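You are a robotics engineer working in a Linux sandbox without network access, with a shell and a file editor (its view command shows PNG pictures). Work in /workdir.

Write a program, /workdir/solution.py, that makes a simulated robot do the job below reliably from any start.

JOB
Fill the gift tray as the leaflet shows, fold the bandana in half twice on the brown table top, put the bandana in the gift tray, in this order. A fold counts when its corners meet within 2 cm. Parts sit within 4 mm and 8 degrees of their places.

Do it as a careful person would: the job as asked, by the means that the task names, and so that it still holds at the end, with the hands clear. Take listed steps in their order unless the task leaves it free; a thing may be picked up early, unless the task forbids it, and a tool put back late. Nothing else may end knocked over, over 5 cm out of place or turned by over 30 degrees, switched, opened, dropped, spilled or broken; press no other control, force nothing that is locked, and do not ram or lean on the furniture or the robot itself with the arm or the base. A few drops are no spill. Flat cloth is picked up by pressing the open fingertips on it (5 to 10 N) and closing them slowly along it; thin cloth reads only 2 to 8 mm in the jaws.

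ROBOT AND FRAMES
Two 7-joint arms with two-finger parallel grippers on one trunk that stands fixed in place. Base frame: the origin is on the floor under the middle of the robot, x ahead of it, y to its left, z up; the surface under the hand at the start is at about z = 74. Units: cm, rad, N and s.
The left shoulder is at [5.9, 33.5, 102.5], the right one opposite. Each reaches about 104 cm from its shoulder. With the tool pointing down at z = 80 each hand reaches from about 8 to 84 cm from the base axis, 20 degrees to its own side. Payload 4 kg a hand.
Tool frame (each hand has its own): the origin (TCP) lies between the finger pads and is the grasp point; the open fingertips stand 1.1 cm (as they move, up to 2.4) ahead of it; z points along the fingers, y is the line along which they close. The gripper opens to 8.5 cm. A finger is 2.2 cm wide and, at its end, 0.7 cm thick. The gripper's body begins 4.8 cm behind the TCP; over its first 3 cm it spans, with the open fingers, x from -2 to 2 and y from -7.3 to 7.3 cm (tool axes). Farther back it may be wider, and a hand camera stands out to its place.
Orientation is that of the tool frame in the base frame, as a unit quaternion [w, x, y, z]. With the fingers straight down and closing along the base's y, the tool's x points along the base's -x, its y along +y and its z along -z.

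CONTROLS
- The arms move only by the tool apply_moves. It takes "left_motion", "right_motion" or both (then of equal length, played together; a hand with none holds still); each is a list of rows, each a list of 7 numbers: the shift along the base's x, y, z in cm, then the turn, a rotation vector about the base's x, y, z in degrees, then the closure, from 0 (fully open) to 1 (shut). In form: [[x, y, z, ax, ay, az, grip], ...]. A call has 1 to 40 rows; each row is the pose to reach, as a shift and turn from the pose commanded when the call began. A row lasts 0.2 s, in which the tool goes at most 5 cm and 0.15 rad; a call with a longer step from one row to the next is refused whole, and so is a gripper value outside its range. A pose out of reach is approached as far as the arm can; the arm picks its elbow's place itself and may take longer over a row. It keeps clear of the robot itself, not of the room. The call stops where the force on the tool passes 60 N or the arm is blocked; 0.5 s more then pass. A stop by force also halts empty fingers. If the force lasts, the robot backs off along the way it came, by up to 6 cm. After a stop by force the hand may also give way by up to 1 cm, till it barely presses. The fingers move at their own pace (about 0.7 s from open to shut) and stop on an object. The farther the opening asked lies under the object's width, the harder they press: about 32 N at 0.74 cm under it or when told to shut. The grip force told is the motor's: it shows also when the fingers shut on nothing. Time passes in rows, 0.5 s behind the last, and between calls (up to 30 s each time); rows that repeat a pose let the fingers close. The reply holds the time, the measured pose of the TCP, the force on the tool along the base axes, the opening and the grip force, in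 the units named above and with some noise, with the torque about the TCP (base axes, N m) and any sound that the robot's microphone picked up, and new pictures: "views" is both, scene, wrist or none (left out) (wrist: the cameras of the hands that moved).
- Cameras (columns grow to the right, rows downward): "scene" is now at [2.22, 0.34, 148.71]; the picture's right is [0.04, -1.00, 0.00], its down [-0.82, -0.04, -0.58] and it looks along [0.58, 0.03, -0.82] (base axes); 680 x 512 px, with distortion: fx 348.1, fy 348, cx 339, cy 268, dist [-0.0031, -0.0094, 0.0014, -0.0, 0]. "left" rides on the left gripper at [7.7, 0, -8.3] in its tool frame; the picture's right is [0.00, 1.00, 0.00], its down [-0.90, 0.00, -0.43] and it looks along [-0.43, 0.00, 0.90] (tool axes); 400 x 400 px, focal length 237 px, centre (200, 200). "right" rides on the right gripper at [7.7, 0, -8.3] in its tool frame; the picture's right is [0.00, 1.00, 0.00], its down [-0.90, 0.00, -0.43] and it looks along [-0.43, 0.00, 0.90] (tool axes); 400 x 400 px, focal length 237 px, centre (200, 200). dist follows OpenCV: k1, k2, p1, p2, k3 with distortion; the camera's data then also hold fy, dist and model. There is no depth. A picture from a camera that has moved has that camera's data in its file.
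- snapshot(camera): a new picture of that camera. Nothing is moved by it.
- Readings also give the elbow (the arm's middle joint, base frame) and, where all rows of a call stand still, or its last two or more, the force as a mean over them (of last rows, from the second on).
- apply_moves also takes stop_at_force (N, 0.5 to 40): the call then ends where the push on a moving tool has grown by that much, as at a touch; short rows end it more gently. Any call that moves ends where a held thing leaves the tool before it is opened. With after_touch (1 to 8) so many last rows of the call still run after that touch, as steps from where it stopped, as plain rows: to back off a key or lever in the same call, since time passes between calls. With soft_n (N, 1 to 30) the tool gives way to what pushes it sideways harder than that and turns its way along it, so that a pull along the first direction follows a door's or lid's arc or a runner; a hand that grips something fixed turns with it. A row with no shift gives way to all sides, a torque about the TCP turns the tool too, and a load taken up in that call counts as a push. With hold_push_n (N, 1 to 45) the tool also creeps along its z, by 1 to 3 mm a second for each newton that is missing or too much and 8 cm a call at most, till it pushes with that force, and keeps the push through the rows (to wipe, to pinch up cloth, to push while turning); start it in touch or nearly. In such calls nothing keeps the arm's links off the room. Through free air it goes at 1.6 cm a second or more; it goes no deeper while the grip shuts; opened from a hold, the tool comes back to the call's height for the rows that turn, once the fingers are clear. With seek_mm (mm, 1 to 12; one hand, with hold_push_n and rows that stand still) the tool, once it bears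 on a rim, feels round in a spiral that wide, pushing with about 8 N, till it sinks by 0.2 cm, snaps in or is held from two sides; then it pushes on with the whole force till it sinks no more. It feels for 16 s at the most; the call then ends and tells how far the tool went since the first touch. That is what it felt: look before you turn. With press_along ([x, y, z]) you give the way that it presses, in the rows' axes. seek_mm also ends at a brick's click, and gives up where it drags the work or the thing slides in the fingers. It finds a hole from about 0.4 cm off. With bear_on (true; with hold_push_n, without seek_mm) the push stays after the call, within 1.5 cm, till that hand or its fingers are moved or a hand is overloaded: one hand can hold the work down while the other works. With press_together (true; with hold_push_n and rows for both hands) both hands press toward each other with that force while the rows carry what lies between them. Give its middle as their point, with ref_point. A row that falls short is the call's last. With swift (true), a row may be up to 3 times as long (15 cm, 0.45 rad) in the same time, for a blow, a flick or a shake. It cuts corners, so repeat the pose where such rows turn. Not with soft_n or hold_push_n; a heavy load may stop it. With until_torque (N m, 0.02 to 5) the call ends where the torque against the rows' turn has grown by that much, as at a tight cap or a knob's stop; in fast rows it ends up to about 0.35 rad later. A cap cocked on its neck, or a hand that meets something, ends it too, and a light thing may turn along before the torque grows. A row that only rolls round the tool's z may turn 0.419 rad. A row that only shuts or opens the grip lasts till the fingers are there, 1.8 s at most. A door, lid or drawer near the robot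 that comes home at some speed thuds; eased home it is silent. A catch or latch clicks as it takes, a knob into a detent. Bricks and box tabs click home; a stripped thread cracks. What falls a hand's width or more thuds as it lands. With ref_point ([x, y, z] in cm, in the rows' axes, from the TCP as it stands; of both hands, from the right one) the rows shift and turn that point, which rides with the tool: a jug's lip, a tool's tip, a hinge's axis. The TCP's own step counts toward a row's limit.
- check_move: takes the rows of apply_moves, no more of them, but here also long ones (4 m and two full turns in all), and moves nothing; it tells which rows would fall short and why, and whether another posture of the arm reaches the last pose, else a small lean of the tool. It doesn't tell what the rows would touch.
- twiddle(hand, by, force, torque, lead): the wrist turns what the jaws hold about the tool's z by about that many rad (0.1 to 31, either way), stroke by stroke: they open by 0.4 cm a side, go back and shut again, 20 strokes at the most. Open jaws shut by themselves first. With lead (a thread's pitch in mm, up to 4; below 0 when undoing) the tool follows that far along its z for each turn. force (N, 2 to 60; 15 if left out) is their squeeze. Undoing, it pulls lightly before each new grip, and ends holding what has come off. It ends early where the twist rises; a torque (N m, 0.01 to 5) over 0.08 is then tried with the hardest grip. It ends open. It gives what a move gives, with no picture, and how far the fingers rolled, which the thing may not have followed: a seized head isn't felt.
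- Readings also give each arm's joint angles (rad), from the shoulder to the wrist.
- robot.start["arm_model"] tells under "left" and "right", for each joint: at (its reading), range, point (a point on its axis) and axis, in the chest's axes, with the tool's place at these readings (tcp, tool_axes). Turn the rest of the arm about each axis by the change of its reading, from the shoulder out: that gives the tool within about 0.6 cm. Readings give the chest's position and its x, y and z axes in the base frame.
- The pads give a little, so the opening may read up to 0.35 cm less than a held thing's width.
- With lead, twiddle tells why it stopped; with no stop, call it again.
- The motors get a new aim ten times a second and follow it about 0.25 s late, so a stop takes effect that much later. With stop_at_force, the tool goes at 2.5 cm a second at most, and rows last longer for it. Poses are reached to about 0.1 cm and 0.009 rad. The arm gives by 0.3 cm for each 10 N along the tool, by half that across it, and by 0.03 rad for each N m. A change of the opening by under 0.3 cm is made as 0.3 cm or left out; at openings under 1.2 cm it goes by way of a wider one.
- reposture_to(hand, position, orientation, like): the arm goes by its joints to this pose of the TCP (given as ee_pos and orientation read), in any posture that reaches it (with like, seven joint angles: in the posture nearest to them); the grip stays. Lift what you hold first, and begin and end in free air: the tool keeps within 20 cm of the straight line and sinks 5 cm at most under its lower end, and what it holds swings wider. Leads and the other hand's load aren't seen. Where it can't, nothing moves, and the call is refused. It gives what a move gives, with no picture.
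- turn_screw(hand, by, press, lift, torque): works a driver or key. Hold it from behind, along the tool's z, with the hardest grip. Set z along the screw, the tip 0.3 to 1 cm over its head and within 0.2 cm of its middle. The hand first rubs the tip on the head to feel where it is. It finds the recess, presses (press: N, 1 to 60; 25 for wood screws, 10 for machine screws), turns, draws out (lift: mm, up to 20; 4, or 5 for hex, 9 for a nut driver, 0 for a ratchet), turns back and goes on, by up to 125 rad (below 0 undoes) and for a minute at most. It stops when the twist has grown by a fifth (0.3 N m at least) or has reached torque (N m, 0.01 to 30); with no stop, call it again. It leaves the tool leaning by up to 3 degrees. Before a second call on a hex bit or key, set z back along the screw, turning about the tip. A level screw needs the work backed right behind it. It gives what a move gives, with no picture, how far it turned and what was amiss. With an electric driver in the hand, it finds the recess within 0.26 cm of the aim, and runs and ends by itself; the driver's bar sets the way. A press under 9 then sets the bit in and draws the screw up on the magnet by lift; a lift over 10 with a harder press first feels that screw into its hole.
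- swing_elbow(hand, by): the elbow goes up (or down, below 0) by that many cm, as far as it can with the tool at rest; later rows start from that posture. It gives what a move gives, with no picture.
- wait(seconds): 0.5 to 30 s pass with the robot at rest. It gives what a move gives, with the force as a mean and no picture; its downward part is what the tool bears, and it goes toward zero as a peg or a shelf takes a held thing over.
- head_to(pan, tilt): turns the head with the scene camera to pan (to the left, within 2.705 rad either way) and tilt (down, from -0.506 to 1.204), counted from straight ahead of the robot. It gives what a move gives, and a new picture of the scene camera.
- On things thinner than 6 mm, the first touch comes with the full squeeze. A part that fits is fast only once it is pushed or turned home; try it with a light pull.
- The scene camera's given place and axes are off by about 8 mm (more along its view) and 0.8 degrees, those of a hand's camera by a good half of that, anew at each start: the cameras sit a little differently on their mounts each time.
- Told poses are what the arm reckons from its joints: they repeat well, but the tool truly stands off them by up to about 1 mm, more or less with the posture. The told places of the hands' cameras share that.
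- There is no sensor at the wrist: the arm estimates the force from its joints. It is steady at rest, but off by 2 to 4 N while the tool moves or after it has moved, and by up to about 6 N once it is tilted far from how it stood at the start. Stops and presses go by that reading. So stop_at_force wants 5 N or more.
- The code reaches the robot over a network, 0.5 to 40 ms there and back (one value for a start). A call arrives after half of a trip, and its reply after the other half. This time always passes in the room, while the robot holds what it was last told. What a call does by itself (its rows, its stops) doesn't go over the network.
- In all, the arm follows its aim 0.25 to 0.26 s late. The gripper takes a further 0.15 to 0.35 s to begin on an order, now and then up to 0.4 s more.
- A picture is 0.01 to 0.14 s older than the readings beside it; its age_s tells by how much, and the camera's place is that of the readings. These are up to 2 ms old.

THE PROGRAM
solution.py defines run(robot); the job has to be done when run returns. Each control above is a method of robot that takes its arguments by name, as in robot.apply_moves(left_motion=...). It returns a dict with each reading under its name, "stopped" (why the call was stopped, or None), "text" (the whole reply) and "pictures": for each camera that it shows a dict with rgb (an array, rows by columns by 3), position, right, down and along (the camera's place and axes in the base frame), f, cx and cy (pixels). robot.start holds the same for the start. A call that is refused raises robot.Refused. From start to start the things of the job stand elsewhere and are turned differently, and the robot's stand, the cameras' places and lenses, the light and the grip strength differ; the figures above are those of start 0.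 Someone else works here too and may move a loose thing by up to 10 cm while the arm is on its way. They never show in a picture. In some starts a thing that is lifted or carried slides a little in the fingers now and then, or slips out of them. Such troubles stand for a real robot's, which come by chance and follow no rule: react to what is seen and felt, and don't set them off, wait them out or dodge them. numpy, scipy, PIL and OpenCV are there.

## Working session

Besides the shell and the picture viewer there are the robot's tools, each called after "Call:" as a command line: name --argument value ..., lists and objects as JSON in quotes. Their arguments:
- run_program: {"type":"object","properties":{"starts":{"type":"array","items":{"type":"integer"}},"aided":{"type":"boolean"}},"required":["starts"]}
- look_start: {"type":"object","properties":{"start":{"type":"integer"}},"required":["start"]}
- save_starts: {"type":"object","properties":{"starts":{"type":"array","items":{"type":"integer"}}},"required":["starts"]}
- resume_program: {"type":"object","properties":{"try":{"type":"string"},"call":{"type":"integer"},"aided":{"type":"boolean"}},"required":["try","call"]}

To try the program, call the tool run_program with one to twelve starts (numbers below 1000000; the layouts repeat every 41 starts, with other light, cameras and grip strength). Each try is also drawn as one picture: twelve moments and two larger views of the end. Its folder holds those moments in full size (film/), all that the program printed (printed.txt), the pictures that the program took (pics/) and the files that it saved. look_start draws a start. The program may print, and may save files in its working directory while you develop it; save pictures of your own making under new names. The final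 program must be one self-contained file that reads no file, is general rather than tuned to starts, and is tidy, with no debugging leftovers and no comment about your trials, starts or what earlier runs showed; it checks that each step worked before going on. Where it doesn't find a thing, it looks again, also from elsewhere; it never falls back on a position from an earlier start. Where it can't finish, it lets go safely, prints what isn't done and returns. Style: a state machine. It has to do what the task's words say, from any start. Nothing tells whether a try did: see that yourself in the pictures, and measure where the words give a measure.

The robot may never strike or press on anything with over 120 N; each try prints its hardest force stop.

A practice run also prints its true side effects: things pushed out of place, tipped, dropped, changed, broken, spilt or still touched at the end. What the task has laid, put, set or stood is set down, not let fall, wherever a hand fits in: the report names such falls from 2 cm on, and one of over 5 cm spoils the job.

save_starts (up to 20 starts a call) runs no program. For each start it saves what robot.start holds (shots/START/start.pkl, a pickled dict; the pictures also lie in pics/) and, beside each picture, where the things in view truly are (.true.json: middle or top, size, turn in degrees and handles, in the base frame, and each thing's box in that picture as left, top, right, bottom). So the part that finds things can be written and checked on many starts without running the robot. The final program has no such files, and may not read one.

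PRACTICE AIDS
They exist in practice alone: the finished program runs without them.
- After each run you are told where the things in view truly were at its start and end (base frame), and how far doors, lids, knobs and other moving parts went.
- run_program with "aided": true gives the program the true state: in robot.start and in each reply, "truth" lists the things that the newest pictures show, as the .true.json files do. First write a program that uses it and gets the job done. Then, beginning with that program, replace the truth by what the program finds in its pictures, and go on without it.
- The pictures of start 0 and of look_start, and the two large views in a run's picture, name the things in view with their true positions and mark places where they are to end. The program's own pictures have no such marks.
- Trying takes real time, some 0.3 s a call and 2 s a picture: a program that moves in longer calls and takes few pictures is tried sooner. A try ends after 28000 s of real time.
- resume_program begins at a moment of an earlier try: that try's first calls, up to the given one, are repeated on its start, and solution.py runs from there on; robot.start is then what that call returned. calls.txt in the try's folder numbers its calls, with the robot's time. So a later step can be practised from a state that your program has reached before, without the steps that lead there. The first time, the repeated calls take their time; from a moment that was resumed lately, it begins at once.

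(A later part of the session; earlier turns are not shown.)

```bash
cd /workdir; sed -n 1,300p src/f_parts.py
```

```text
# ---------------------------------------------------------------- handling the parts

PAD_DEPTH = .9                                      # a part is held this far behind the fingertips
EASY_REACH = 68.                                    # from the shoulder, with the fingers straight down
SLACK, RELEASE = 1.6, 1.1                           # how much wider than a part the fingers open to take and to leave it
HANDOVER = vec(50, 0, 92)                           # where the hands meet to turn a long part over
WALL_OPENING = 1.8                                  # their opening over a wall of the tray


class Seat:
    """Where a part belongs: its host, its pose there, how deep it goes in and how far above the floor it is let go."""

    def __init__(self, host, pose, depth, early=0.):
        self.host, self.pose, self.depth, self.early = host, pose, depth, early


SEATS = {
    'divider': Seat('tray', frame(0, SLOT_Y, TRAY_WALL), TRAY_HEIGHT - TRAY_WALL),
    'insert': Seat('tray', frame(0, INSERT_Y, TRAY_WALL), TRAY_HEIGHT - TRAY_WALL, early=1.1),   # no finger fits beside it
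    **{name: Seat('insert', frame(x, 0, INSERT_TOP - POCKET_DEPTH), POCKET_DEPTH) for name, x in POCKET_X.items()},
    'pot': Seat('insert', frame(WELL_X, 0, INSERT_TOP - WELL_DEPTH), WELL_DEPTH),
    'gold ring': Seat('insert', frame(PEG_X, 0, INSERT_TOP), PEG_TOP - INSERT_TOP),
    'silver ring': Seat('insert', frame(PEG_X, 0, INSERT_TOP + RING_HEIGHT), PEG_TOP - INSERT_TOP - RING_HEIGHT)}


def lead_in(name, attempt):
    """The poses by which a part passes the rim of its seat, from where its foot is level with that rim."""
    if name == 'divider':
        # One end, then the other, sweeps across its slot as it sinks; the first end is kept against its wall.
        end, poses = vec(-10.45, 0, 0), []
        for t in np.linspace(0, 1, 37):
            poses.append(Frame((.2, .22 * np.sin(6 * np.pi * t), .25 - .8 * t), turn((0, -3, 0))))
        for t in np.linspace(0, 1, 37):
            poses.append(Frame((-.2 - .2 * t, 0, -.55 - .1 * t), turn((0, 2.4 * (t - 1), (.9 + .3 * attempt) * np.sin(6 * np.pi * t)))))
        return [Frame(end) @ pose @ Frame(-end) for pose in poses]
    if name == 'insert':
        # Its outer edge dips in first and is laid against the wall, which leaves the other one clear of the ribs.
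        edge = vec(0, 2.8, 0)
        return [Frame(edge + (0, y, z), turn((roll, 0, 0))) @ Frame(-edge)
                for y, z, roll in ((-.15, 1, -6), (-.15, -.3, -6), (.35, -.35, -6), (.45, -.8, 0))]
    aside = towards(135 * attempt) * min(.04 * attempt, .16)
    return [Frame(aside + z * UP) for z in (.4, -.5)]


# Where a part may be gripped: the point between the pads, the line they close along, the width, and a cost.
ALONG, ACROSS = vec(1, 0, 0), vec(0, 1, 0)
GRIPS = {
    'divider': [((x, 0, z), ACROSS, 1.2, cost + z - 1.9) for x, cost in ((-2.2, 0), (-4.5, 1), (2.5, 2.5), (5, 3.5)) for z in (1.9, 2.6)],
    'insert': [((x, 0, z), side * ACROSS, 5.6, abs(x) / 3 + 3.65 - z) for x in (0, 2, -2, 4, -4) for z in (3.65, 2.5) for side in (1, -1)],
    **dict.fromkeys(POCKET_X, [((0, 0, 2.85), ACROSS, 1.6, 0), ((0, 0, 3.15), ACROSS, 1.6, .5),
                               ((0, 0, 2), ACROSS, 1.6, 1), ((0, 0, 2.4), ALONG, 2.4, 1.5), ((0, 0, 1.7), ALONG, 2.4, 3)]),
    'pot': [((0, 0, 2.75), ACROSS, 3.2, 0), ((0, 0, 3.05), ACROSS, 3.2, .7), ((0, 0, 1.9), ACROSS, 3.2, 1)],
    **dict.fromkeys(('gold ring', 'silver ring'), [((0, 0, 1.15), ACROSS, 2.6, 0), ((0, 0, 1.45), ACROSS, 2.6, .8),
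                                                   ((0, 0, 1.7), ACROSS, 2.6, 2)])}


# How far a gripped part may be off (cm, degrees) while it still stands, and once it hangs and may have slid down.
STANDING, HANGING = ((.2, .06, .04), (.4, .5, .5)), ((.03, .06, .5), (.4, 1.5, .5))


def upper_face(pose):
    """The outward direction, in a long part's own frame, of the face that is uppermost."""
    return max((ACROSS, -ACROSS, UP, -UP), key=lambda face: pose.R[2] @ face)


def face_hold(thing, face, x, side, angle=0, depth=PAD_DEPTH):
    """The tool in a long part's frame when the fingers straddle one of its faces, and the width between them."""
    box, closing = thing.solids[0], side * np.cross(ALONG, face)
    fingers, width = turn(closing * angle) @ -face, 2 * np.abs(closing) @ box.half
    point = box.mid + face * box.half + x * ALONG
    return Frame(point + fingers * (depth - tip_reach(width)), np.c_[np.cross(closing, fingers), closing, fingers]), width


class Plan:
    """How a part is taken and where it goes: the tool in the part's frame at either end, and the spin of the part."""

    def __init__(self, thing, width, hold, taking, spin, goal):
        self.thing, self.width, self.hold, self.taking, self.spin, self.goal = thing, width, hold, taking, spin, goal
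        self.purpose = 'set down'                   # or 'seat', or 'turn over'
        self.squeeze = 0 if thing.name == 'divider' else width - .35    # the others are held gently: the insert would crush
        self.opening = min(width + SLACK + angle_between(hold.R[:, 1], taking.R[:, 1]) / 25, WIDE_OPEN)

    def fits(self, body, hand):
        """Whether a hand holds something of the part's width."""
        return body.holds(hand) and abs(body.width(hand) - self.width + .1) < .35


class Planner:
    """Chooses how the right hand grips a thing so that it can both take it and leave it."""

    def __init__(self, body, scene):
        self.body, self.scene, self.arm = body, scene, body.arms['right']

    def strain(self, tool):
        """How awkward a tool pose is for the arm."""
        lean, span = angle_between(tool.R[:, 2], -UP), max(self.arm.span(tool), self.arm.span(tool.shifted(7 * UP)))
        if lean > 62 or span > ARM_SPAN[1] or self.arm.span(tool) < ARM_SPAN[0]:
            return np.inf
        twist = (heading(-tool.R[:, 0]) - self.arm.bearing(tool.p)) % 360 - 180
        return (lean / 18) ** 2 + (twist / 140) ** 4 + max(span - 68, 0) / 3

    def room(self, thing, pose, tool, openings):
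        """How far the hand stays from the table and from other things as it goes in and out."""
        fingers, rest = (np.vstack(group) for group in zip(*map(hand_points, openings)))
        points = tool(np.vstack([fingers, rest]))
        swept = np.vstack([points, points + 2 * UP, points + 4.5 * UP, points - 2.5 * tool.R[:, 2], points - 5 * tool.R[:, 2]])
        return min(self.scene.clearance(swept, thing), thing.distance(tool(rest), pose).min()), points[:, 2].min() - TABLE

    def crowding(self, *grasp):
        beside, below = self.room(*grasp)
        return .25 / beside if min(beside, below) > .12 else np.inf

    def holds(self, thing):
        """The ways to hold a thing: cost, the tool in the thing's frame, and the width between the pads."""
        standing = upright(self.scene.placed[thing])
        if thing.radius > 10 and not standing:
            face = upper_face(self.scene.placed[thing])
            for x, side, angle, depth in itertools.product((0, 3.5, -3.5), (1, -1), (0, 15, -15, 30, -30), (1.6, .95, .6)):
                yield (abs(x) / 2 - 2 * depth, *face_hold(thing, face, x, side, angle, depth))
            return
        for (point, closing, width, cost), back in itertools.product(GRIPS[thing.name], (0,) if standing else (0, .35, .7, 1.15)):
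            cost = cost if standing else abs(point[2] - thing.solids[0].mid[2])
            for angle in (0, 10, -10, 20, -20, 30, -30, 45, -45, 60, -60, 75, -75, 90, -90, 105, -105, 120, -120, 135, -135):
                fingers = turn(closing * angle) @ -UP
                axes = np.c_[np.cross(closing, fingers), closing, fingers]
                yield cost + back, Frame(point + fingers * (PAD_DEPTH - back - tip_reach(width)), axes), width
        if thing.name == 'insert':
            # At the end of the arm's reach the fingers lean across it: one lies on its upper edge, the other's tip on its side.
            for x, side, skew in itertools.product((0, 3, -3), (1, -1), (10, -10, 18, -18)):
                axes = turn((skew, 0, 0)) @ frame(yaw=90 - 90 * side).R @ FINGERS_DOWN
                down = PAD_DEPTH + 5.6 * np.sin(np.radians(abs(skew)))
                tips = vec(x, -2.8 * np.sign(skew), INSERT_TOP - down)
                width = 5.6 * np.cos(np.radians(skew)) + down * np.sin(np.radians(abs(skew)))
                yield 2 + abs(x) / 3, Frame(tips + axes @ (0, side * np.sign(skew) * width / 2, -tip_reach(width)), axes), width

    def takings(self, thing, hold, width):
        """The tool poses that lead to a hold, with their costs: the narrow divider squares itself to leaning fingers."""
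        pivot = Frame((0, 0, tip_reach(width) - PAD_DEPTH))
        return [(hold @ pivot.turned((skew, 0, 0)) @ pivot.inv, 2 * bool(skew) + abs(skew) / 8)
                for skew in ((0, 12, -12, 22, -22, 32, -32) if width < 1.3 else (0,))]

    def devise(self, thing, goals):
        """The easiest plan that takes a part to one of the goals (pose, cost); None if there is none."""
        pose, queue, order = self.scene.placed[thing], [], itertools.count()
        spins = thing.spins if upright(pose) or thing.radius < 10 else (0,)
        for cost, hold, width in self.holds(thing) if goals else ():
            picks = sorted(((c + self.strain(pose @ frame(yaw=spin) @ taking), spin, taking) for spin in spins
                            for taking, c in self.takings(thing, hold, width)), key=lambda entry: entry[0])
            if picks[0][0] < np.inf:
                places = sorted(((c + 1.5 * self.strain(goal @ hold), goal) for goal, c in goals), key=lambda entry: entry[0])
                heapq.heappush(queue, (cost + picks[0][0] + places[0][0], next(order), (cost, hold, width, picks, places)))
        tried, reached = 0, {}
        while queue and queue[0][0] < np.inf and tried + len(reached) < 200:
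            total, _, entry = heapq.heappop(queue)
            if isinstance(entry, Plan):
                take, leave = self.stances(entry)
                key = entry.taking, entry.spin
                if key not in reached:
                    reached[key] = self.joints_at(take)
                tried += reached[key] is not None
                if reached[key] is not None and self.arm.follow(reached[key], [take] + self.scene.way(take, leave)) is not None:
                    print('  plan', thing.name, round(total, 1), entry.hold.p, 'lean', *[s.lean for s in self.stances(entry)], 'yaw', *[round(s.yaw) for s in self.stances(entry)])  #D
                    return entry
                continue
            cost, hold, width, picks, places = entry
            places = [(c + self.crowding(thing, goal, goal @ hold, (width, width + RELEASE)), goal) for c, goal in places[:16] if c < np.inf]
            for c, spin, taking in picks[:16] if min(c for c, _ in places) < np.inf else []:
                plans = [(d, Plan(thing, width, hold, taking, spin, goal)) for d, goal in places if c + d < np.inf]
                if plans:
                    c += self.crowding(thing, pose, pose @ frame(yaw=spin) @ taking, (width, plans[0][1].opening))
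                for d, plan in plans:
                    take, leave = self.stances(plan)
                    heapq.heappush(queue, (cost + c + d + abs(take.yaw - leave.yaw) / 400, next(order), plan))
        return None

    def choose(self, thing):
        """A plan that seats a part or turns a long one over; failing that, one that stands it in a better place, or lays it there."""
        pose = self.scene.placed[thing]
        standing = upright(pose)
        plan = self.devise(thing, self.seat_goals(thing) if standing else [(pose, 0)] if thing.radius > 10 else [])
        if plan:
            plan.purpose = 'seat' if standing else 'turn over'
        for rest in thing.rests[:1 if standing else None]:
            plan = plan or self.devise(thing, self.free_goals(thing, rest))
        return plan

    def shove(self, thing):
        """The stances from and to which the fingertips push a part a little way, toward the arm if there is room."""
        scene, pose, opening = self.scene, self.scene.placed[thing], min(.7 * thing.radius, 6)
        points, hand, options = pose(thing.points), np.vstack(hand_points(opening)), []
        middle = points.mean(0)
        outward, floor = level(middle - self.arm.shoulder), scene.floor(middle[None])[0]
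        for aside, lean, spin in itertools.product(range(-150, 181, 30), (0, 15, 30, 45), (0, 180)):
            ahead = towards(heading(-outward) + aside)
            on_part = self.arm.stance(Stance.by_tips(middle, heading(ahead) + spin, outward * lean, opening).tool, opening)
            on_part = on_part.but(by=(floor + .35 - on_part.tool(hand)[:, 2].min()) * UP)
            start = next(stance for stance in (on_part.but(by=-back * ahead) for back in np.arange(1, 40, .5))
                         if thing.distance(np.vstack([stance.tool(hand) + up * UP for up in (0, 1.5, 3)]), pose).min() > .6)
            for length in (7, 4) if scene.clearance(start.tool(hand), thing) > .2 else ():
                end = start.but(by=length * ahead)
                swept = np.vstack([points + k * ahead for k in range(1, length + 1)] + [end.tool(hand)])
                if scene.on_table(middle[None] + (length + 3) * ahead) or abs(aside) < 45:
                    room = max(scene.clearance(swept, thing), .3)
                    options.append((self.strain(start.tool) + abs(aside) / 15 + 1 / room - length / 3, start, end))
        for cost, start, end in sorted(options, key=lambda option: option[0])[:30]:
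            if cost < np.inf and self.body.can_go('right', scene.way(self.body.stance('right'), start) + [end]):
                return start, end
        raise Trouble(f'there is no way to grip or push the {thing.name}')

    def stances(self, plan):
        taken = self.scene.placed[plan.thing] @ frame(yaw=plan.spin)
        return self.arm.stance(taken @ plan.taking, plan.opening), self.arm.stance(plan.goal @ plan.hold, plan.squeeze)

    def joints_at(self, take):
        """The arm's joint angles once it has gone in to take a part; None if it can't get there."""
        now = self.body.stance('right')
        return self.arm.follow(self.body.joints('right'), [now] + self.scene.way(now, take.but(by=-7 * take.tool.R[:, 2])) + [take])

    def seat_goals(self, thing):
        seat = SEATS[thing.name]
        pose = (self.scene.placed[self.scene.things[seat.host]] @ seat.pose).shifted(seat.early * UP)
        return [(pose @ frame(yaw=spin), 0) for spin in thing.spins]

    def free_goals(self, thing, rest=Frame()):
        """Free places in easy reach, on the table or in the tray, where a part may be left to be gripped anew.

        One that is left lying points its top aside and a little toward the arm, with room for the leaning hand that is to stand it up."""
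        scene, goals, hand = self.scene, collections.defaultdict(list), np.vstack(hand_points(4.5))
        spots = np.vstack([scene.table_spots, scene.placed[scene.tray]((0, BED_Y, 0))])
        for spot, z in zip(spots, scene.floor(spots)):
            cost = (norm((spot - self.arm.shoulder)[:2]) - 54) ** 2 / 80
            for yaw in range(0, 360, 30) if cost < 3 and scene.clearance(at_height(spot, TABLE + 2)[None], thing) > 2.9 else ():
                pose = frame(spot[0], spot[1], z, yaw) @ rest
                points, top = pose(thing.points[::3]), pose.R[:, 2]
                askew = 0 if upright(pose) else angle_between(top, level(self.arm.shoulder - spot))
                if askew < 110 and scene.on_bare_table(points):
                    needed = [at_level(points, TABLE + 2.5)]
                    if not upright(pose):
                        needed.append(Stance.by_tips(pose((0, 0, 1.7)), heading(top), -45 * top, 4.5).tool(hand))
                    room = scene.clearance(np.vstack(needed), thing)
                    goals[yaw] += [(pose, cost + 6 / room + abs(askew - 75) / 15)] if room > 1.5 else []
        return [goal for group in goals.values() for goal in sorted(group, key=lambda goal: goal[1])[:8]]


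class Handler(Planner):
    """Picks and places rigid things with the right hand."""

    def __init__(self, body, scene):
        super().__init__(body, scene)
        self.plan = self.grip = None                # grip: the held part in the tool frame
        self.tray_home = None                       # where the tray stood before the hand first moved it

    def take(self, plan):
        """Looks at the part once more from close by, and grips it. False if it has to be planned anew."""
        body, scene, thing = self.body, self.scene, plan.thing
        take, expected = self.stances(plan)[0], scene.placed[thing]
        scene.travel('right', take.but(by=-7 * take.tool.R[:, 2]))
        if not scene.update(body.view('right'), thing) or not alike(scene.placed[thing], expected, thing):
            return False
        pose = min((scene.placed[thing] @ frame(yaw=spin) for spin in thing.spins),
                   key=lambda pose: norm(turn_of(pose.R @ (expected @ frame(yaw=plan.spin)).R.T)))
        take = Stance.of(pose @ plan.taking, take.yaw, take.opening)
        body.move('right', take.but(by=-4 * take.tool.R[:, 2]))
        body.go({'right': [take]}, step=.5, rest=1, stop_at_force=7)
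        tool = body.tool('right')
        if norm(tool.p - take.p) < .45:
            body.grip('right', plan.squeeze)
        print('  take', tool.p - take.p, 'width', body.width('right'), body.reading['right_grasp_force'])  #D
        if not plan.fits(body, 'right'):
            self.let_go(plan.opening, -take.tool.R[:, 2])
            return False
        squared = tool @ plan.taking.inv @ plan.hold
        self.plan, self.grip = plan, Frame(squared.inv(pose.p) * (1, 0, 1) + plan.hold.inv.p * ACROSS, plan.hold.R.T)
        view = body.view('right')
        self.inspect(view, STANDING)                # later, a picture could not tell a part off sideways from one slid down
        if thing.name == 'pot' and not lid_shows(view, view.tool @ self.grip):
            print('! pot reversed')  #D
            scene.placed[thing] = pose @ lying((180, 0, 0), 3.2)
            self.let_go(plan.opening, -take.tool.R[:, 2])
            return False
        return True

    def lift(self):
        self.withdraw_left()
        del self.scene.placed[self.plan.thing]
        self.body.move('right', self.body.stance('right').but(by=1.5 * UP), step=.75)

    def push(self, thing):
        start, end = self.shove(thing)
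        self.scene.travel('right', start.but(by=4 * UP))
        if not self.body.go({'right': [start]}, step=.5, rest=1, stop_at_force=7):
            self.body.go({'right': [end]}, step=.5, stop_at_force=10)
        now = self.body.stance('right')
        self.body.move('right', now.but(by=level(start.p - end.p) + .5 * UP), now.but(by=level(start.p - end.p) + 7 * UP), step=2)
        self.scene.forget(thing, self.scene.placed[thing].p + now.p - start.p)
        print('! pushed', thing.name, start.p, now.p, start.lean)  #D

    def turn_over(self):
```

```bash
cd /workdir; sed -n 300,580p src/f_parts.py
```

```text
    def turn_over(self):
        """Rolls the held part by a quarter turn and gives it to the left hand, from which it can be gripped anew from above."""
        body, scene, thing = self.body, self.scene, self.plan.thing
        body.move('right', body.stance('right').but(z=max(body.tool('right').p[2], HANDOVER[2])), rest=1)
        self.inspect(body.view('right'))
        face, now = upper_face(body.tool('right') @ self.grip), body.stance('right')
        rising = UP if face @ ACROSS else -self.plan.hold.R[:, 1]
        axes = np.array([np.cross(rising, face), -face, rising])
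        goal = Frame(HANDOVER - axes @ thing.solids[0].mid, axes)
        giving = Stance.of(goal @ self.grip.inv, 90, self.plan.squeeze)
        holds = [face_hold(thing, -face, -7.3 * axes[0, 0], side, depth=1.2)[0] for side in (1, -1)]
        taking = body.arms['left'].stance(max((goal @ hold for hold in holds), key=lambda tool: tool.R[0, 0]), self.plan.opening)
        body.move('right', *scene.way(now, Stance(giving.p, max(giving.yaw, 80), opening=giving.opening)), giving, rest=1)
        scene.travel('left', taking.but(by=-6 * taking.tool.R[:, 2]))
        body.move('left', taking, step=.8, rest=1)
        body.grip('left', self.plan.squeeze)
        scene.placed[scene.left_hand] = body.tool('left')
        if not self.plan.fits(body, 'left'):
            self.withdraw_left()
            raise Trouble(f'the left hand has missed the {thing.name}')
        scene.placed[thing] = goal
        self.let_go(self.plan.opening, -giving.tool.R[:, 2])
        print('! handed over', thing.name, body.width('left'), body.reading['left_force'])  #D

    def withdraw_left(self):
        """The left hand leaves a part that it has been holding up."""
        if self.scene.placed.pop(self.scene.left_hand, None):
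            self.body.grip('left', min(self.body.width('left') + SLACK, WIDE_OPEN))
            stance = self.body.stance('left')
            self.body.move('left', stance.but(by=-12 * stance.tool.R[:, 2]), step=2)
            self.scene.park('left')

    def let_go(self, opening, away=UP):
        self.body.grip('right', opening)
        self.grip, stance = None, self.body.stance('right')
        self.body.move('right', stance.but(by=2.5 * away), stance.but(by=7 * away), step=2, rest=1)

    def inspect(self, view, play=HANGING, suspect=False):
        """Measures how the part sits in the fingers: as it was, or slid down or swung about the pads since."""
        thing, tool, pose = self.plan.thing, view.tool, view.tool @ self.grip
        if not self.body.holds('right'):
            raise Trouble(f'the {thing.name} has slipped from the fingers')
        if self.plan.width < 1.3:                   # the divider's swing and height hardly show, and are found by touch
            pose, play = pose @ frame(divider_slip(view, pose)), (STANDING[0], (.4, .03, .5))
        weights = freedom(*play, np.c_[np.cross(tool.R[:, 1], UP), tool.R[:, 1], UP])
        pads = tool @ Frame((0, 0, tip_reach(self.plan.width) - PAD_DEPTH))

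        def fitted(swing, drop):
            placed = {**self.scene.placed, thing: (pads @ Frame(R=turn((0, swing, 0))) @ pads.inv @ pose).shifted(-drop * UP)}
            agreeing, share = fit([view], placed, {thing: (placed[thing], weights)})[thing]
            return agreeing * share * (1 - abs(swing) / 100 - abs(drop) / 10), share, placed[thing]

        drops = (0, .35, .7, 1.05, 1.4) if play is HANGING else (0,)
        fits = [fitted(0, drop) for drop in drops]
        if play is HANGING and (suspect or max(share for _, share, _ in fits) < .65):
            fits += [fitted(swing, drop) for swing in (0, 7, -7, 16, -16, 28, -28) for drop in (-.4,) + drops]
        _, share, found = max(fits, key=lambda entry: entry[0])
        grip = self.grip  #D
        if share > .55:
            self.grip = tool.inv @ found
        print('  held', round(_), round(share, 2), self.grip.p - grip.p, turn_of(self.grip.R @ grip.R.T))  #D
        if play is HANGING and norm(self.grip.p - grip.p) > .2: print('! slid in hand', thing.name, self.grip.p - grip.p, round(share, 2))  #D

    def measure(self, host, suspect=False):
        """Fits the held part and its host in the same picture, so that the camera's errors drop out."""
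        scene, view = self.scene, self.body.view('right')
        self.inspect(view, suspect=suspect)
        placed = {**scene.placed, self.plan.thing: view.tool @ self.grip}
        agreeing, share = fit([view], placed, {host: (placed[host], freedom((.3, .3, .05), (.1, .1, 2)))})[host]
        print('  host', agreeing, round(share, 2), placed[host].p - scene.placed[host].p, turn_of(placed[host].R @ scene.placed[host].R.T))  #D
        if agreeing >= 20 and share > .65:
            scene.put(host, placed[host])
        return share > .5

    def stance_for(self, pose):
        """The stance that has the held part at this pose."""
        return Stance.of(pose @ self.grip.inv, self.arm.stance(self.plan.goal @ self.plan.hold, 0).yaw, self.plan.squeeze)

    def touch_down(self, pose, force=6):
        """Lowers the held part on a pose until it bears. Tells how far above that pose it then is."""
        goal = self.stance_for(pose)
        self.body.go({'right': [goal.but(by=-.5 * UP)]}, step=.25, stop_at_force=force)
        return self.body.tool('right').p[2] - goal.p[2]

    def felt(self, short):
        """Takes note that the held part hangs lower than was thought."""
        self.grip = self.grip.shifted(self.body.tool('right').R.T @ (-short * UP))

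    def can_leave(self, goal):
        tool, width = goal @ self.grip.inv, self.plan.width
        return self.strain(tool) < np.inf and min(self.room(self.plan.thing, goal, tool, (width, width + RELEASE))) > -.12

    def set_down(self):
        """Stands the held part on a free place."""
        scene, plan, thing = self.scene, self.plan, self.plan.thing
        self.body.move('right', self.body.stance('right').but(z=CRUISE), rest=1)
        self.inspect(self.body.view('right'))
        goals = sorted(self.free_goals(thing), key=lambda goal: goal[1] + self.strain(goal[0] @ self.grip.inv))
        for plan.goal in sorted([plan.goal] * (plan.purpose != 'seat') + [goal for goal, _ in goals], key=lambda goal: not self.can_leave(goal)):
            above = self.stance_for(plan.goal.shifted(2.5 * UP))
            if self.body.can_go('right', scene.way(self.body.stance('right'), above)):
                scene.travel('right', above)
                short = self.touch_down(plan.goal)
                print('! set down', thing.name, plan.goal.p, round(short, 2))  #D
                scene.placed[thing] = plan.goal
                return self.let_go(min(plan.width + SLACK, WIDE_OPEN))
        raise Trouble(f'there is no place to set the {thing.name} down')

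    def level_divider(self, spin):
        """Presses the divider on the tray's end wall, which swings it level in the fingers and tells how low it hangs."""
        wall = self.scene.placed[self.scene.tray] @ frame(0, (TRAY_SIZE[1] - TRAY_WALL) / 2, TRAY_HEIGHT) @ spin
        self.grip = Frame(self.grip.p, self.plan.hold.R.T)
        self.scene.travel('right', self.stance_for(wall.shifted(4 * UP)))
        short = self.touch_down(wall.shifted(-.8 * UP), 18) - .8
        print('  level', round(short, 2), self.body.reading['right_force'])  #D
        self.felt(np.clip(short + .05, -.5, .5))

    def steering(self, thing):
        """How a small part is moved aside as it sinks: against the arm's give, and so that it takes the insert to its place."""
        tray, off = self.scene.placed[self.scene.tray], self.misfit(self.scene.insert)[0][0]
        return -tray.R[:, 0] * np.clip(off, -.25, .25) * ('ring' not in thing.name) - .1 * level(self.body.tool('right').p - self.arm.shoulder)

    def seat(self):
        """Carries the held part to its seat and sets it in. False if it is still held, and needs another grip."""
        body, scene, plan = self.body, self.scene, self.plan
        thing, seat = plan.thing, SEATS[plan.thing.name]
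        host = scene.things[seat.host]
        spin, small = Frame(R=(scene.placed[host] @ seat.pose).R.T @ plan.goal.R), host is scene.insert
        first_grip = self.grip

        def from_rim(pose):
            return (scene.placed[host] @ seat.pose).shifted(seat.depth * UP) @ spin @ pose

        for attempt in range(7 if small else 3):
            if thing.name == 'divider':
                if not attempt:
                    scene.travel('right', self.stance_for(from_rim(frame(z=10))))
                    self.measure(host)
                self.level_divider(spin)
            if not (attempt and small):
                scene.travel('right', self.stance_for(from_rim(frame(z=4 if small else 10))))
                if not self.measure(host, attempt > 0):
                    raise Trouble(f'the {host.name} is not where it was')
            body.move('right', self.stance_for(from_rim(frame(z=1.5 if small else 2.5))), step=2, rest=1)
            if small:
                self.measure(host, attempt % 4 > 1)
            if not self.can_leave(from_rim(frame(z=seat.early - seat.depth))):
                print('! cannot leave', thing.name)  #D
                return False
            way = [self.stance_for(from_rim(pose)) for pose in lead_in(thing.name, attempt)]
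            aside = (way[-1].p - self.stance_for(from_rim(Frame())).p) * (1, 1, 0)
            steer = self.steering(thing) if small else 0
            bottom = from_rim(frame(z=seat.early - seat.depth)).shifted(aside + steer)
            if body.go({'right': way[:1]}, step=.4, rest=1, stop_at_force=6) or \
                    body.go({'right': way[1:]}, step=.15, stop_at_force=6 if small else 14):
                short = body.tool('right').p[2] - self.stance_for(bottom).p[2]
            else:
                short = self.touch_down(bottom.shifted(.5 * bool(seat.early) * UP)) + .5 * bool(seat.early)
                for force in (9, 13)[:1 if small else 2]:
                    if .3 < short < max(.8, seat.depth - seat.early - .8):
                        short = self.touch_down(bottom.shifted(.5 * UP), force) + .5
            print('  seat', thing.name, round(short, 2), body.reading['right_force'])  #D
            if short < .7:
                scene.put(host, scene.placed[host].shifted(steer + .1 * level(bottom.p - self.arm.shoulder) if small else .7 * aside))
                scene.placed[thing], scene.hosts[thing] = scene.placed[host] @ seat.pose @ spin, host
                self.let_go(plan.width + RELEASE)
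                return True
            print('! rim', thing.name, attempt, round(short, 2))  #D
            if small and short > seat.depth - .1:
                self.felt(short - seat.depth + .05)
            if attempt == 3:
                self.grip = first_grip
            body.move('right', self.stance_for(from_rim(frame(z=1.5 if small else 4))), step=1)
        return False

    def misfit(self, thing):
        """How far a part is off its seat, in the seat's axes, and by how many degrees it is turned or tipped from it."""
        seat = SEATS[thing.name]
        miss = (self.scene.placed[self.scene.things[seat.host]] @ seat.pose).inv @ self.scene.placed[thing]
        return miss.p, min(norm(turn_of(miss.R @ frame(yaw=spin).R)) for spin in thing.spins) * (len(thing.spins) < 3)

    def sits(self, thing, views):
        """Whether one of the pictures shows a part in its seat."""
        scene, expected = self.scene, self.scene.placed[thing]
        for view in views:
            if scene.hosts[thing] is scene.insert:
                scene.confirm(scene.tray, view, strict=True)
            scene.confirm(scene.hosts[thing], view)
            if scene.confirm(thing, view):
                shift, angle = self.misfit(thing)
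                print('  sits', thing.name, shift, round(angle, 1))  #D
                if abs(shift[1]) < .3 and (angle < 1.5 if thing.name == 'divider' else angle < 8 and abs(shift[0]) < .6):
                    return True
                scene.put(thing, expected)
        return False

    def looks_at(self, thing):
        """Pictures of a part that has just been left: from where the hand is, which won't do for the divider, and from the sides."""
        stance = self.body.stance('right')
        yaw = stance.yaw - self.arm.bearing(stance.p)
        if thing.name != 'divider':
            yield self.body.view('right')
        for spin in sorted((90, -90), key=lambda spin: abs(yaw + spin - 180)):
            yield self.scene.look(self.scene.placed[thing].p, 17, (yaw + spin) % 360)

    def centre_insert(self):
        """Slides the insert to its place, by a part that sits in it."""
        scene = self.scene
        for thing in [scene.things[name] for name in ('pot', *POCKET_X)]:
            plan = self.devise(thing, [(scene.placed[thing] @ frame(yaw=spin), 0) for spin in thing.spins])
            if plan and self.take(plan):
                shift = -1.2 * self.misfit(scene.insert)[0][0] * scene.placed[scene.tray].R[:, 0]
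                self.body.move('right', self.body.stance('right').but(by=shift), step=.1, rest=1)
                scene.put(scene.insert, scene.placed[scene.insert].shifted(shift))
                return self.let_go(plan.width + RELEASE)

    # ---- the tray

    def tray_way(self, goal):
        """The poses by which the tray slides to a goal; None if something is in its way."""
        scene, pose = self.scene, self.scene.placed[self.scene.tray]
        way = [pose.shifted(t * (goal.p - pose.p)).turned(t * turn_of(goal.R @ pose.R.T)) for t in np.linspace(0, 1, 7)]
        room = [scene.clearance(step(scene.tray.edges[:, :3]), scene.tray, *scene.riders(scene.tray)) for step in way]
        return way if min(room) > min(2, room[0] - .1) else None

    def nearer_poses(self):
        """Poses of the tray that bring all its places into easy reach, the nearest first; none if they are in reach."""
        pose = self.scene.placed[self.scene.tray]
        places = pose([(POCKET_X['yellow'], INSERT_Y, 0), (PEG_X, INSERT_Y, 0)])

        def excess(shift):
            return norm((places + shift - self.arm.shoulder)[:, :2], axis=1).max() - EASY_REACH

        shifts = [length * towards(angle) for length in range(1, 17) for angle in range(100, 261, 10) if excess(0) > 1.5]
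        return [pose.shifted(shift) for shift in sorted(shifts, key=lambda s: norm(s) + 4 * max(excess(s), 0))]

    def turned_poses(self):
        """Poses of the tray that are turned and shifted from its own, the nearest first."""
        changes = sorted(itertools.product(range(-90, 91, 15), range(-12, 17, 4)), key=lambda change: abs(change[0]) + 4 * abs(change[1]))
        return [self.scene.placed[self.scene.tray].turned(angle * UP).shifted(vec(x, 0, 0)) for angle, x in changes[1:]]

    def wall_grips(self, way):
        """The hand's stances along a way of the tray, for each grip on a wall that will do, the easiest first."""
        tray, half, options = self.scene.tray, (np.array(TRAY_SIZE) - TRAY_WALL) / 2, []
        grips = [((side * half[0], y), 90) for side in (-1, 1) for y in (-10, -5, 0)]
        grips += [((x, side * half[1]), 0) for side in (-1, 1) for x in (-6, 0, 6)]
        for (point, yaw), flip, lean in itertools.product(grips, (0, 180), (0, 25, -25)):
            axes = frame(yaw=yaw + flip).R @ turn((0, lean, 0)) @ FINGERS_DOWN
            tools = [pose @ Frame(vec(*point, 1.6) - axes[:, 2] * tip_reach(0), axes) for pose in way]
            lever = norm(np.cross(tools[0].p - way[0].p, way[-1].p - way[0].p)) / max(norm(way[-1].p - way[0].p), 5)
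            cost = self.strain(tools[0]) + self.strain(tools[-1]) + lever / 4
            if cost < np.inf:
                stances = [self.arm.stance(tools[0], 0)]
                for tool in tools[1:]:
                    stances.append(Stance.of(tool, stances[-1].yaw, 0))
                options.append((cost + self.crowding(tray, way[0], tools[0], (WALL_OPENING,)), stances))
        return [stances for cost, stances in sorted(options, key=lambda option: option[0]) if cost < np.inf]

    def slide_tray(self, goals):
        """Takes the tray by a wall and slides it over the table, to the first of the goals that it can get to."""
        body, scene, pose = self.body, self.scene, self.scene.placed[self.scene.tray]
        for way in itertools.islice(filter(None, map(self.tray_way, goals)), 8):
            for stances in self.wall_grips(way):
                take = stances[0].but(opening=WALL_OPENING)
                if not body.can_go('right', scene.way(body.stance('right'), take.but(by=7 * UP)) + stances):
                    continue
                scene.travel('right', take.but(by=7 * UP))
                if not scene.confirm(scene.tray, body.view('right')):
                    raise Trouble('the tray is not where it was')
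                body.move('right', take.but(by=3 * UP))
                if not body.go({'right': [take]}, step=.5, stop_at_force=7):
                    self.tray_home = self.tray_home or pose
                    body.grip('right', 0)
                    body.go({'right': stances[1:]}, step=.8, rest=1)
                    now = body.stance('right')
                    scene.put(scene.tray, min(zip(way, stances), key=lambda step: norm(step[1].p - now.p))[0])
                    print('! slid', pose.p[:2], round(heading(pose.R[:, 0])), way[-1].p[:2], round(heading(way[-1].R[:, 0])), now.lean)  #D
                return self.let_go(WALL_OPENING)
        raise Trouble('the tray cannot be moved')
```

```bash
cd /workdir; cat src/h_job.py src/b_things.py
```

```text
# ---------------------------------------------------------------- the job

MOST_ATTEMPTS = 10                                  # at one state, for one part or fold


class Job:
    """The state machine. Each state does one step, checks it, and gives the state to go on with."""

    def __init__(self, robot):
        self.body = Body(robot)
        self.scene = Scene(self.body)
        self.handler = Handler(self.body, self.scene)
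        self.folder = self.part = self.outline = None
        self.drawn = self.stowed = self.bedded = False
        self.visits, self.attempt = collections.Counter(), 0

    def run(self):
        state = self.survey
        while state:
            key = state.__name__, self.part, self.folder and self.folder.folds
            self.attempt = self.visits[key]
            self.visits[key] += 1
            print('STATE', key[0], self.part and self.part.name, self.attempt); keep_state(self, key[0])  #D
            try:
                self.scene.unwind()
                state = state() if self.attempt < MOST_ATTEMPTS else self.give_up()
            except Exception as trouble:            # a step that failed, a refused call or a picture that makes no sense
                print(f'{key[0]}: {trouble}')
                print('!', key[0], self.part and self.part.name, str(trouble)[:90]); traceback.print_exc(file=sys.stdout)  #D
                state = self.recover if self.attempt < MOST_ATTEMPTS else None

    def waiting(self):
        """The parts that are not in their seats yet, in the leaflet's order."""
        return [self.scene.things[name] for name in PARTS if self.scene.things[name] not in self.scene.hosts]

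    # ---- filling the tray

    def survey(self):
        self.scene.survey(self.attempt)
        self.folder = Folder(self.body, self.scene)
        return self.find_parts

    def find_parts(self):
        self.scene.locate(*self.waiting())
        return self.fetch_tray

    def fetch_tray(self):
        poses = self.handler.nearer_poses()
        if self.attempt > 3 or not any(map(self.handler.tray_way, poses)):
            return self.next_part
        self.handler.slide_tray(poses)
        self.scene.track_tray()
        return self.fetch_tray

    def next_part(self):
        self.part = next(iter(self.waiting()), None)
        return self.take_part if self.part else self.check_tray

    def take_part(self):
        self.scene.locate(*self.waiting())
        plan = self.handler.choose(self.part)
        if not plan:
            return self.push_part
        if not self.handler.take(plan):
            return self.take_part
        self.handler.lift()
        return {'seat': self.seat_part, 'set down': self.set_part_down, 'turn over': self.turn_part_over}[plan.purpose]

    def push_part(self):
        """A part that can't be gripped where it lies is pushed to another place."""
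        self.handler.push(self.part)
        return self.take_part

    def seat_part(self):
        return self.check_part if self.handler.seat() else self.set_part_down

    def set_part_down(self):
        self.handler.set_down()
        return self.take_part

    def turn_part_over(self):
        self.handler.turn_over()
        return self.take_part

    def check_part(self):
        """A part that doesn't show in its seat, not even after a new look at the whole tray, has to be sought."""
        scene, thing = self.scene, self.part
        if self.handler.sits(thing, self.handler.looks_at(thing)):
            return self.next_part
        print('! not seated', thing.name)  #D
        scene.track_tray()
        if not self.handler.sits(thing, self.handler.looks_at(thing)):
            print('! not seated twice', thing.name)  #D
            scene.forget(thing, scene.placed[thing].p)
        return self.next_part

    def check_tray(self):
        """All parts have to show in their seats still, but for the ring that lies under the other."""
        view = self.scene.track_tray()
        for thing in [self.scene.things[name] for name in PARTS if name != 'gold ring']:
            if not self.handler.sits(thing, itertools.chain([view], self.handler.looks_at(thing))):
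                print(f'the {thing.name} does not show in its seat')
                print('! unsure', thing.name)  #D
        off_centre = abs(self.handler.misfit(self.scene.insert)[0][0]) > .27
        return self.centre_insert if off_centre and self.attempt < 3 else self.check_bandana

    def centre_insert(self):
        print('! centre', self.handler.misfit(self.scene.insert)[0])  #D
        self.handler.centre_insert()
        return self.check_tray

    # ---- the bandana

    def check_bandana(self):
        """Tells from a picture how far the bandana has got."""
        folder = self.folder
        self.outline = folder.outline()
        folds = self.outline.folds()
        probe('seen%s' % folds, folder.leading)  #D
        if folds == 2 and folder.overhang(self.outline) < 4 or self.stowed:
            return self.smooth_bandana
        if folds is None or folds > folder.folds:
            print('the bandana does not lie neatly')
            print('! untidy', np.sort(norm(np.roll(self.outline.corners, -1, 0) - self.outline.corners, axis=1)))  #D
            folds = folder.folds
        folder.folds = folds
        return (self.fold_once if self.drawn else self.draw_bandana, self.fold_again, self.turn_tray)[folds]

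    def draw_bandana(self):
        self.folder.draw_smooth(self.outline)
        self.drawn = True
        return self.check_bandana

    def fold_once(self):
        self.folder.first_fold(self.outline, self.attempt)
        return self.check_bandana

    def fold_again(self):
        self.folder.second_fold(self.outline, self.attempt)
        return self.check_bandana

    def turn_tray(self):
        """Sees to it that the folded bandana can be drawn to a wall of its bed."""
        self.scene.track_tray()
        if self.folder.lanes(self.outline, self.scene.placed[self.scene.tray]):
            return self.stow_bandana
        self.handler.slide_tray(pose for pose in self.handler.turned_poses()
                                if any(cost < 3 for cost, _, _ in self.folder.lanes(self.outline, pose)))
        return self.turn_tray

    def stow_bandana(self):
        self.stowed = self.folder.stow(self.outline)
        return self.check_bandana

    def smooth_bandana(self):
        self.scene.confirm(self.scene.tray, self.outline.view) or self.scene.track_tray()
        if self.attempt and self.folder.overhang(self.outline) < .4 * (self.attempt - 1):
            self.bedded = True
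            return self.return_tray
        self.folder.smooth(self.outline)
        return self.check_bandana

    def return_tray(self):
        """A tray that the hand has moved goes back to its place."""
        home, pose = self.handler.tray_home, self.scene.placed[self.scene.tray]
        if home is None or norm(home.p - pose.p) < 3.5 and angle_between(home.R[:, 0], pose.R[:, 0]) < 20:
            return self.finish
        self.handler.slide_tray(home.shifted(short * level(pose.p - home.p)) for short in (0, 1.5, 3))
        self.scene.track_tray()
        return self.return_tray

    # ---- ending, and getting over a step that failed

    def finish(self):
        self.scene.park('right')
        print('the tray is filled, and the folded bandana lies in it')

    def free_hands(self):
        body, scene, handler = self.body, self.scene, self.handler
        if handler.grip is not None or not scene.left_holds_part():
            handler.withdraw_left()
        if handler.grip is not None and body.holds('right'):
            scene.track_tray()
            handler.set_down()
        elif handler.grip is not None:
            scene.forget(handler.plan.thing, body.tool('right').p)
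            handler.let_go(WIDE_OPEN / 2)
        elif scene.left_holds_part():
            return scene.park('right')
        elif self.folder:
            self.folder.put_down()
        scene.park(*HANDS)

    def recover(self):
        self.free_hands()
        if self.folder is None:
            return self.survey
        self.scene.track_tray()
        return self.find_parts if self.waiting() else self.return_tray if self.bedded else self.check_bandana

    def give_up(self):
        left = [f'seating the {thing.name}' for thing in self.waiting()]
        left += ['the first fold', 'the second fold'][self.folder.folds if self.folder else 0:]
        left += ['putting the tray back' if self.bedded else 'laying the bandana in its bed']
        print('not done: ' + ', '.join(left))
        print('! GAVE UP', left[0])  #D
        if self.body.holds('right') or self.body.holds('left'):
            self.body.go({hand: [self.body.stance(hand).but(z=TABLE + 2.5)] for hand in HANDS if self.body.holds(hand)}, step=.5, stop_at_force=6)
        self.body.go({hand: [self.body.stance(hand).but(opening=min(self.body.width(hand) + 2, WIDE_OPEN))] for hand in HANDS})
        self.scene.park(*HANDS)


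def run(robot):
    Job(robot).run()


# ---------------------------------------------------------------- the things (cm)

TABLE = 74.
TRAY_SIZE, TRAY_HEIGHT, TRAY_WALL = (21.8, 28.4), 3., .4
SLOT_Y, INSERT_Y, BED_Y = 6.93, 10.86, -3.9       # the divider, the insert and the bandana in the tray
INSERT_TOP, POCKET_DEPTH, WELL_DEPTH = 3.8, 1.6, 1.6
POCKET_X = {'yellow': -8.2, 'green': -5.1, 'blue': -2., 'pink': 1.1}
WELL_X, PEG_X, PEG_TOP, RING_HEIGHT = 4.75, 8.39, 6.6, 1.5
CLOTH_SIDE, DOT_PITCH = 33., 2.82


class Thing:
    """A rigid thing: its shape and its looks.

    solids are its body, looks the coloured shapes by which it is found, edges the lines by which it is
    measured, spins the turns about its upright axis that leave it as it was, and rests the ways it may lie
    other than upright. hoops are further edges of a round thing that show when it lies on its side.
    A pale thing's edges are lighter inside than outside, which tells them from others near by."""

    def __init__(self, name, solids, edges, spins=(0,), looks=None, grain=.45, rests=(), hoops=(), pale=False):
        self.name, self.solids, self.edges, self.spins, self.hoops, self.pale = name, solids, np.vstack(edges), spins, hoops, pale
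        self.looks, self.grain, self.rests = looks or solids, grain, [Frame(), *rests]
        self.radius = norm(solids[0].mid[:2]) + norm(solids[0].half[:2])
        self.points = np.vstack([solid.skin(.7)[0] for solid in solids] + [self.edges[::2, :3]])

    def on_its_flank(self, pose):
        return self.solids[0].round and abs(pose.R[2, 2]) < .6

    def looks_in(self, pose):
        radius, _, half = self.solids[0].half
        return [Solid(0, 0, 2 * radius, 0, 2 * half, self.looks[0].colour)] if self.on_its_flank(pose) else self.looks

    def edges_in(self, pose, eye):
        if not self.on_its_flank(pose):
            return self.edges
        local, (radius, _, half) = pose.inv(eye), self.solids[0].half
        spread = np.degrees(np.arccos(radius / max(norm(local[:2]), radius)))
        feet = [radius * towards(heading(local) + side * spread) for side in (1, -1)]
        return np.vstack([self.edges, *self.hoops, *(line(foot, foot + 2 * half * UP, .15) for foot in feet)])

    def distance(self, points, pose):
        local = pose.inv(points)
        return np.min([solid.distance(local) for solid in self.solids], 0)


def lying(rotation_vector, height):
    return Frame(height * UP, turn(rotation_vector))


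def upright(pose):
    return pose.R[2, 2] > .8


def alike(pose, other, thing):
    """Whether two poses of a thing are the same for all that matters to a grip."""
    angle = min(norm(turn_of(pose.R @ frame(yaw=spin).R @ other.R.T)) for spin in thing.spins)
    return norm(pose.p - other.p) < .7 and angle < 8


def make_things():
    """Each thing stands on the origin of its own frame."""
    (width, length), any_spin = TRAY_SIZE, range(0, 360, 15)
    walls = [Solid(side * (width - TRAY_WALL) / 2, 0, (TRAY_WALL, length), 0, TRAY_HEIGHT) for side in (-1, 1)]
    walls += [Solid(0, side * (length - TRAY_WALL) / 2, (width, TRAY_WALL), 0, TRAY_HEIGHT) for side in (-1, 1)]
    ribs = [(i * 10.25, SLOT_Y + j * .85) for i in (-1, 1) for j in (-1, 1)]
    things = [
        Thing('tray', walls + [Solid(0, 0, TRAY_SIZE, 0, TRAY_WALL)] + [Solid(x, y, (.5, .4), 0, TRAY_HEIGHT) for x, y in ribs],
              [box_edges((21.86, 28.4), 0, TRAY_HEIGHT)],
              looks=[Solid(0, 0, TRAY_SIZE, 0, TRAY_HEIGHT, 'pale')], grain=2., pale=True),
        Thing('divider', [Solid(0, 0, (20.9, 1.2), 0, 3.6, 'gold')],
              [box_edges((20.9, 1.22), 0, 3.56)] + [line((x, -.61, z), (x, .61, z), .15) for x in (-10.45, 10.45) for z in (0, 3.56)], (0, 180), grain=.8,
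              rests=[lying((90, 0, 0), .6), lying((0, 7.2, 0), 1.3), lying((0, 0, 0), TRAY_HEIGHT - TRAY_WALL)]),
        Thing('insert', [Solid(0, 0, (20, 5.6), 0, INSERT_TOP, 'red'), Solid(PEG_X, 0, 1.5, INSERT_TOP, PEG_TOP, 'red')],
              [box_edges((20, 5.56), 0, INSERT_TOP), circle(WELL_X, 0, INSERT_TOP, 3.3), circle(PEG_X, 0, PEG_TOP, 1.5)]
              + [rectangle(x, 0, INSERT_TOP, (2.48, 1.67)) for x in POCKET_X.values()]
              + [circle(x, -1.85, INSERT_TOP, 1.2) for x in POCKET_X.values()], grain=1.,
              rests=[lying((90, 0, 0), 2.8), lying((-90, 0, 0), 2.8), lying((0, 171.7, 0), 5.2)]),
        Thing('pot', [Solid(0, 0, 3.2, 0, 3.3)], [circle(0, 0, 0, 3.15), circle(0, 0, 3.2, 3.22)], any_spin,
              looks=[Solid(0, 0, 3.2, 2.2, 3.2, 'pale')], rests=[lying((0, 90, 0), 1.6)],
              hoops=[circle(0, 0, z, 3.2) for z in (2.08, 2.44)]),
        Thing('leaflet', [Solid(0, 0, (42, .4), 0, 29.7)], [line((-21, 0, 0), (21, 0, 0))]),
        Thing('left hand', [Solid(0, 0, (4, 12), -5, 2.5), Solid(0, 0, (8, 14.6), -30, -5), Solid(7.7, 0, (4, 4), -11, -7.5)],
              [line((0, 0, -30), (0, 0, 0))])]
    for colour in POCKET_X:
        body, cap = Solid(0, 0, (2.4, 1.6), 0, 3.5, {'yellow': 'gold', 'pink': 'red'}.get(colour, colour)), Solid(0, 0, 1.3, 3.5, 5, 'gold')
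        things.append(Thing(colour, [body, cap], [box_edges((2.37, 1.53), 0, 3.43), circle(0, 0, 4.93, 1.3)], (0, 180),
                            rests=[lying((90, 0, 0), .8), lying((0, 90, 0), 1.2)]))
    for name, looks in (('gold ring', Solid(0, 0, 2.6, .4, RING_HEIGHT, 'gold', 1.5)), ('silver ring', Solid(0, 0, 2.7, 1.4, 1.45, 'pale', 1.8))):
        things.append(Thing(name, [Solid(0, 0, 2.6, 0, RING_HEIGHT)], [circle(0, 0, 1.46, 2.61), circle(0, 0, 1.46, 1.93)],
                            any_spin, looks=[looks], grain=.3, rests=[lying((0, 90, 0), 1.3)],
                            hoops=[circle(0, 0, .02, 2.61), circle(0, 0, .02, 1.93)]))
    return {thing.name: thing for thing in things}
```

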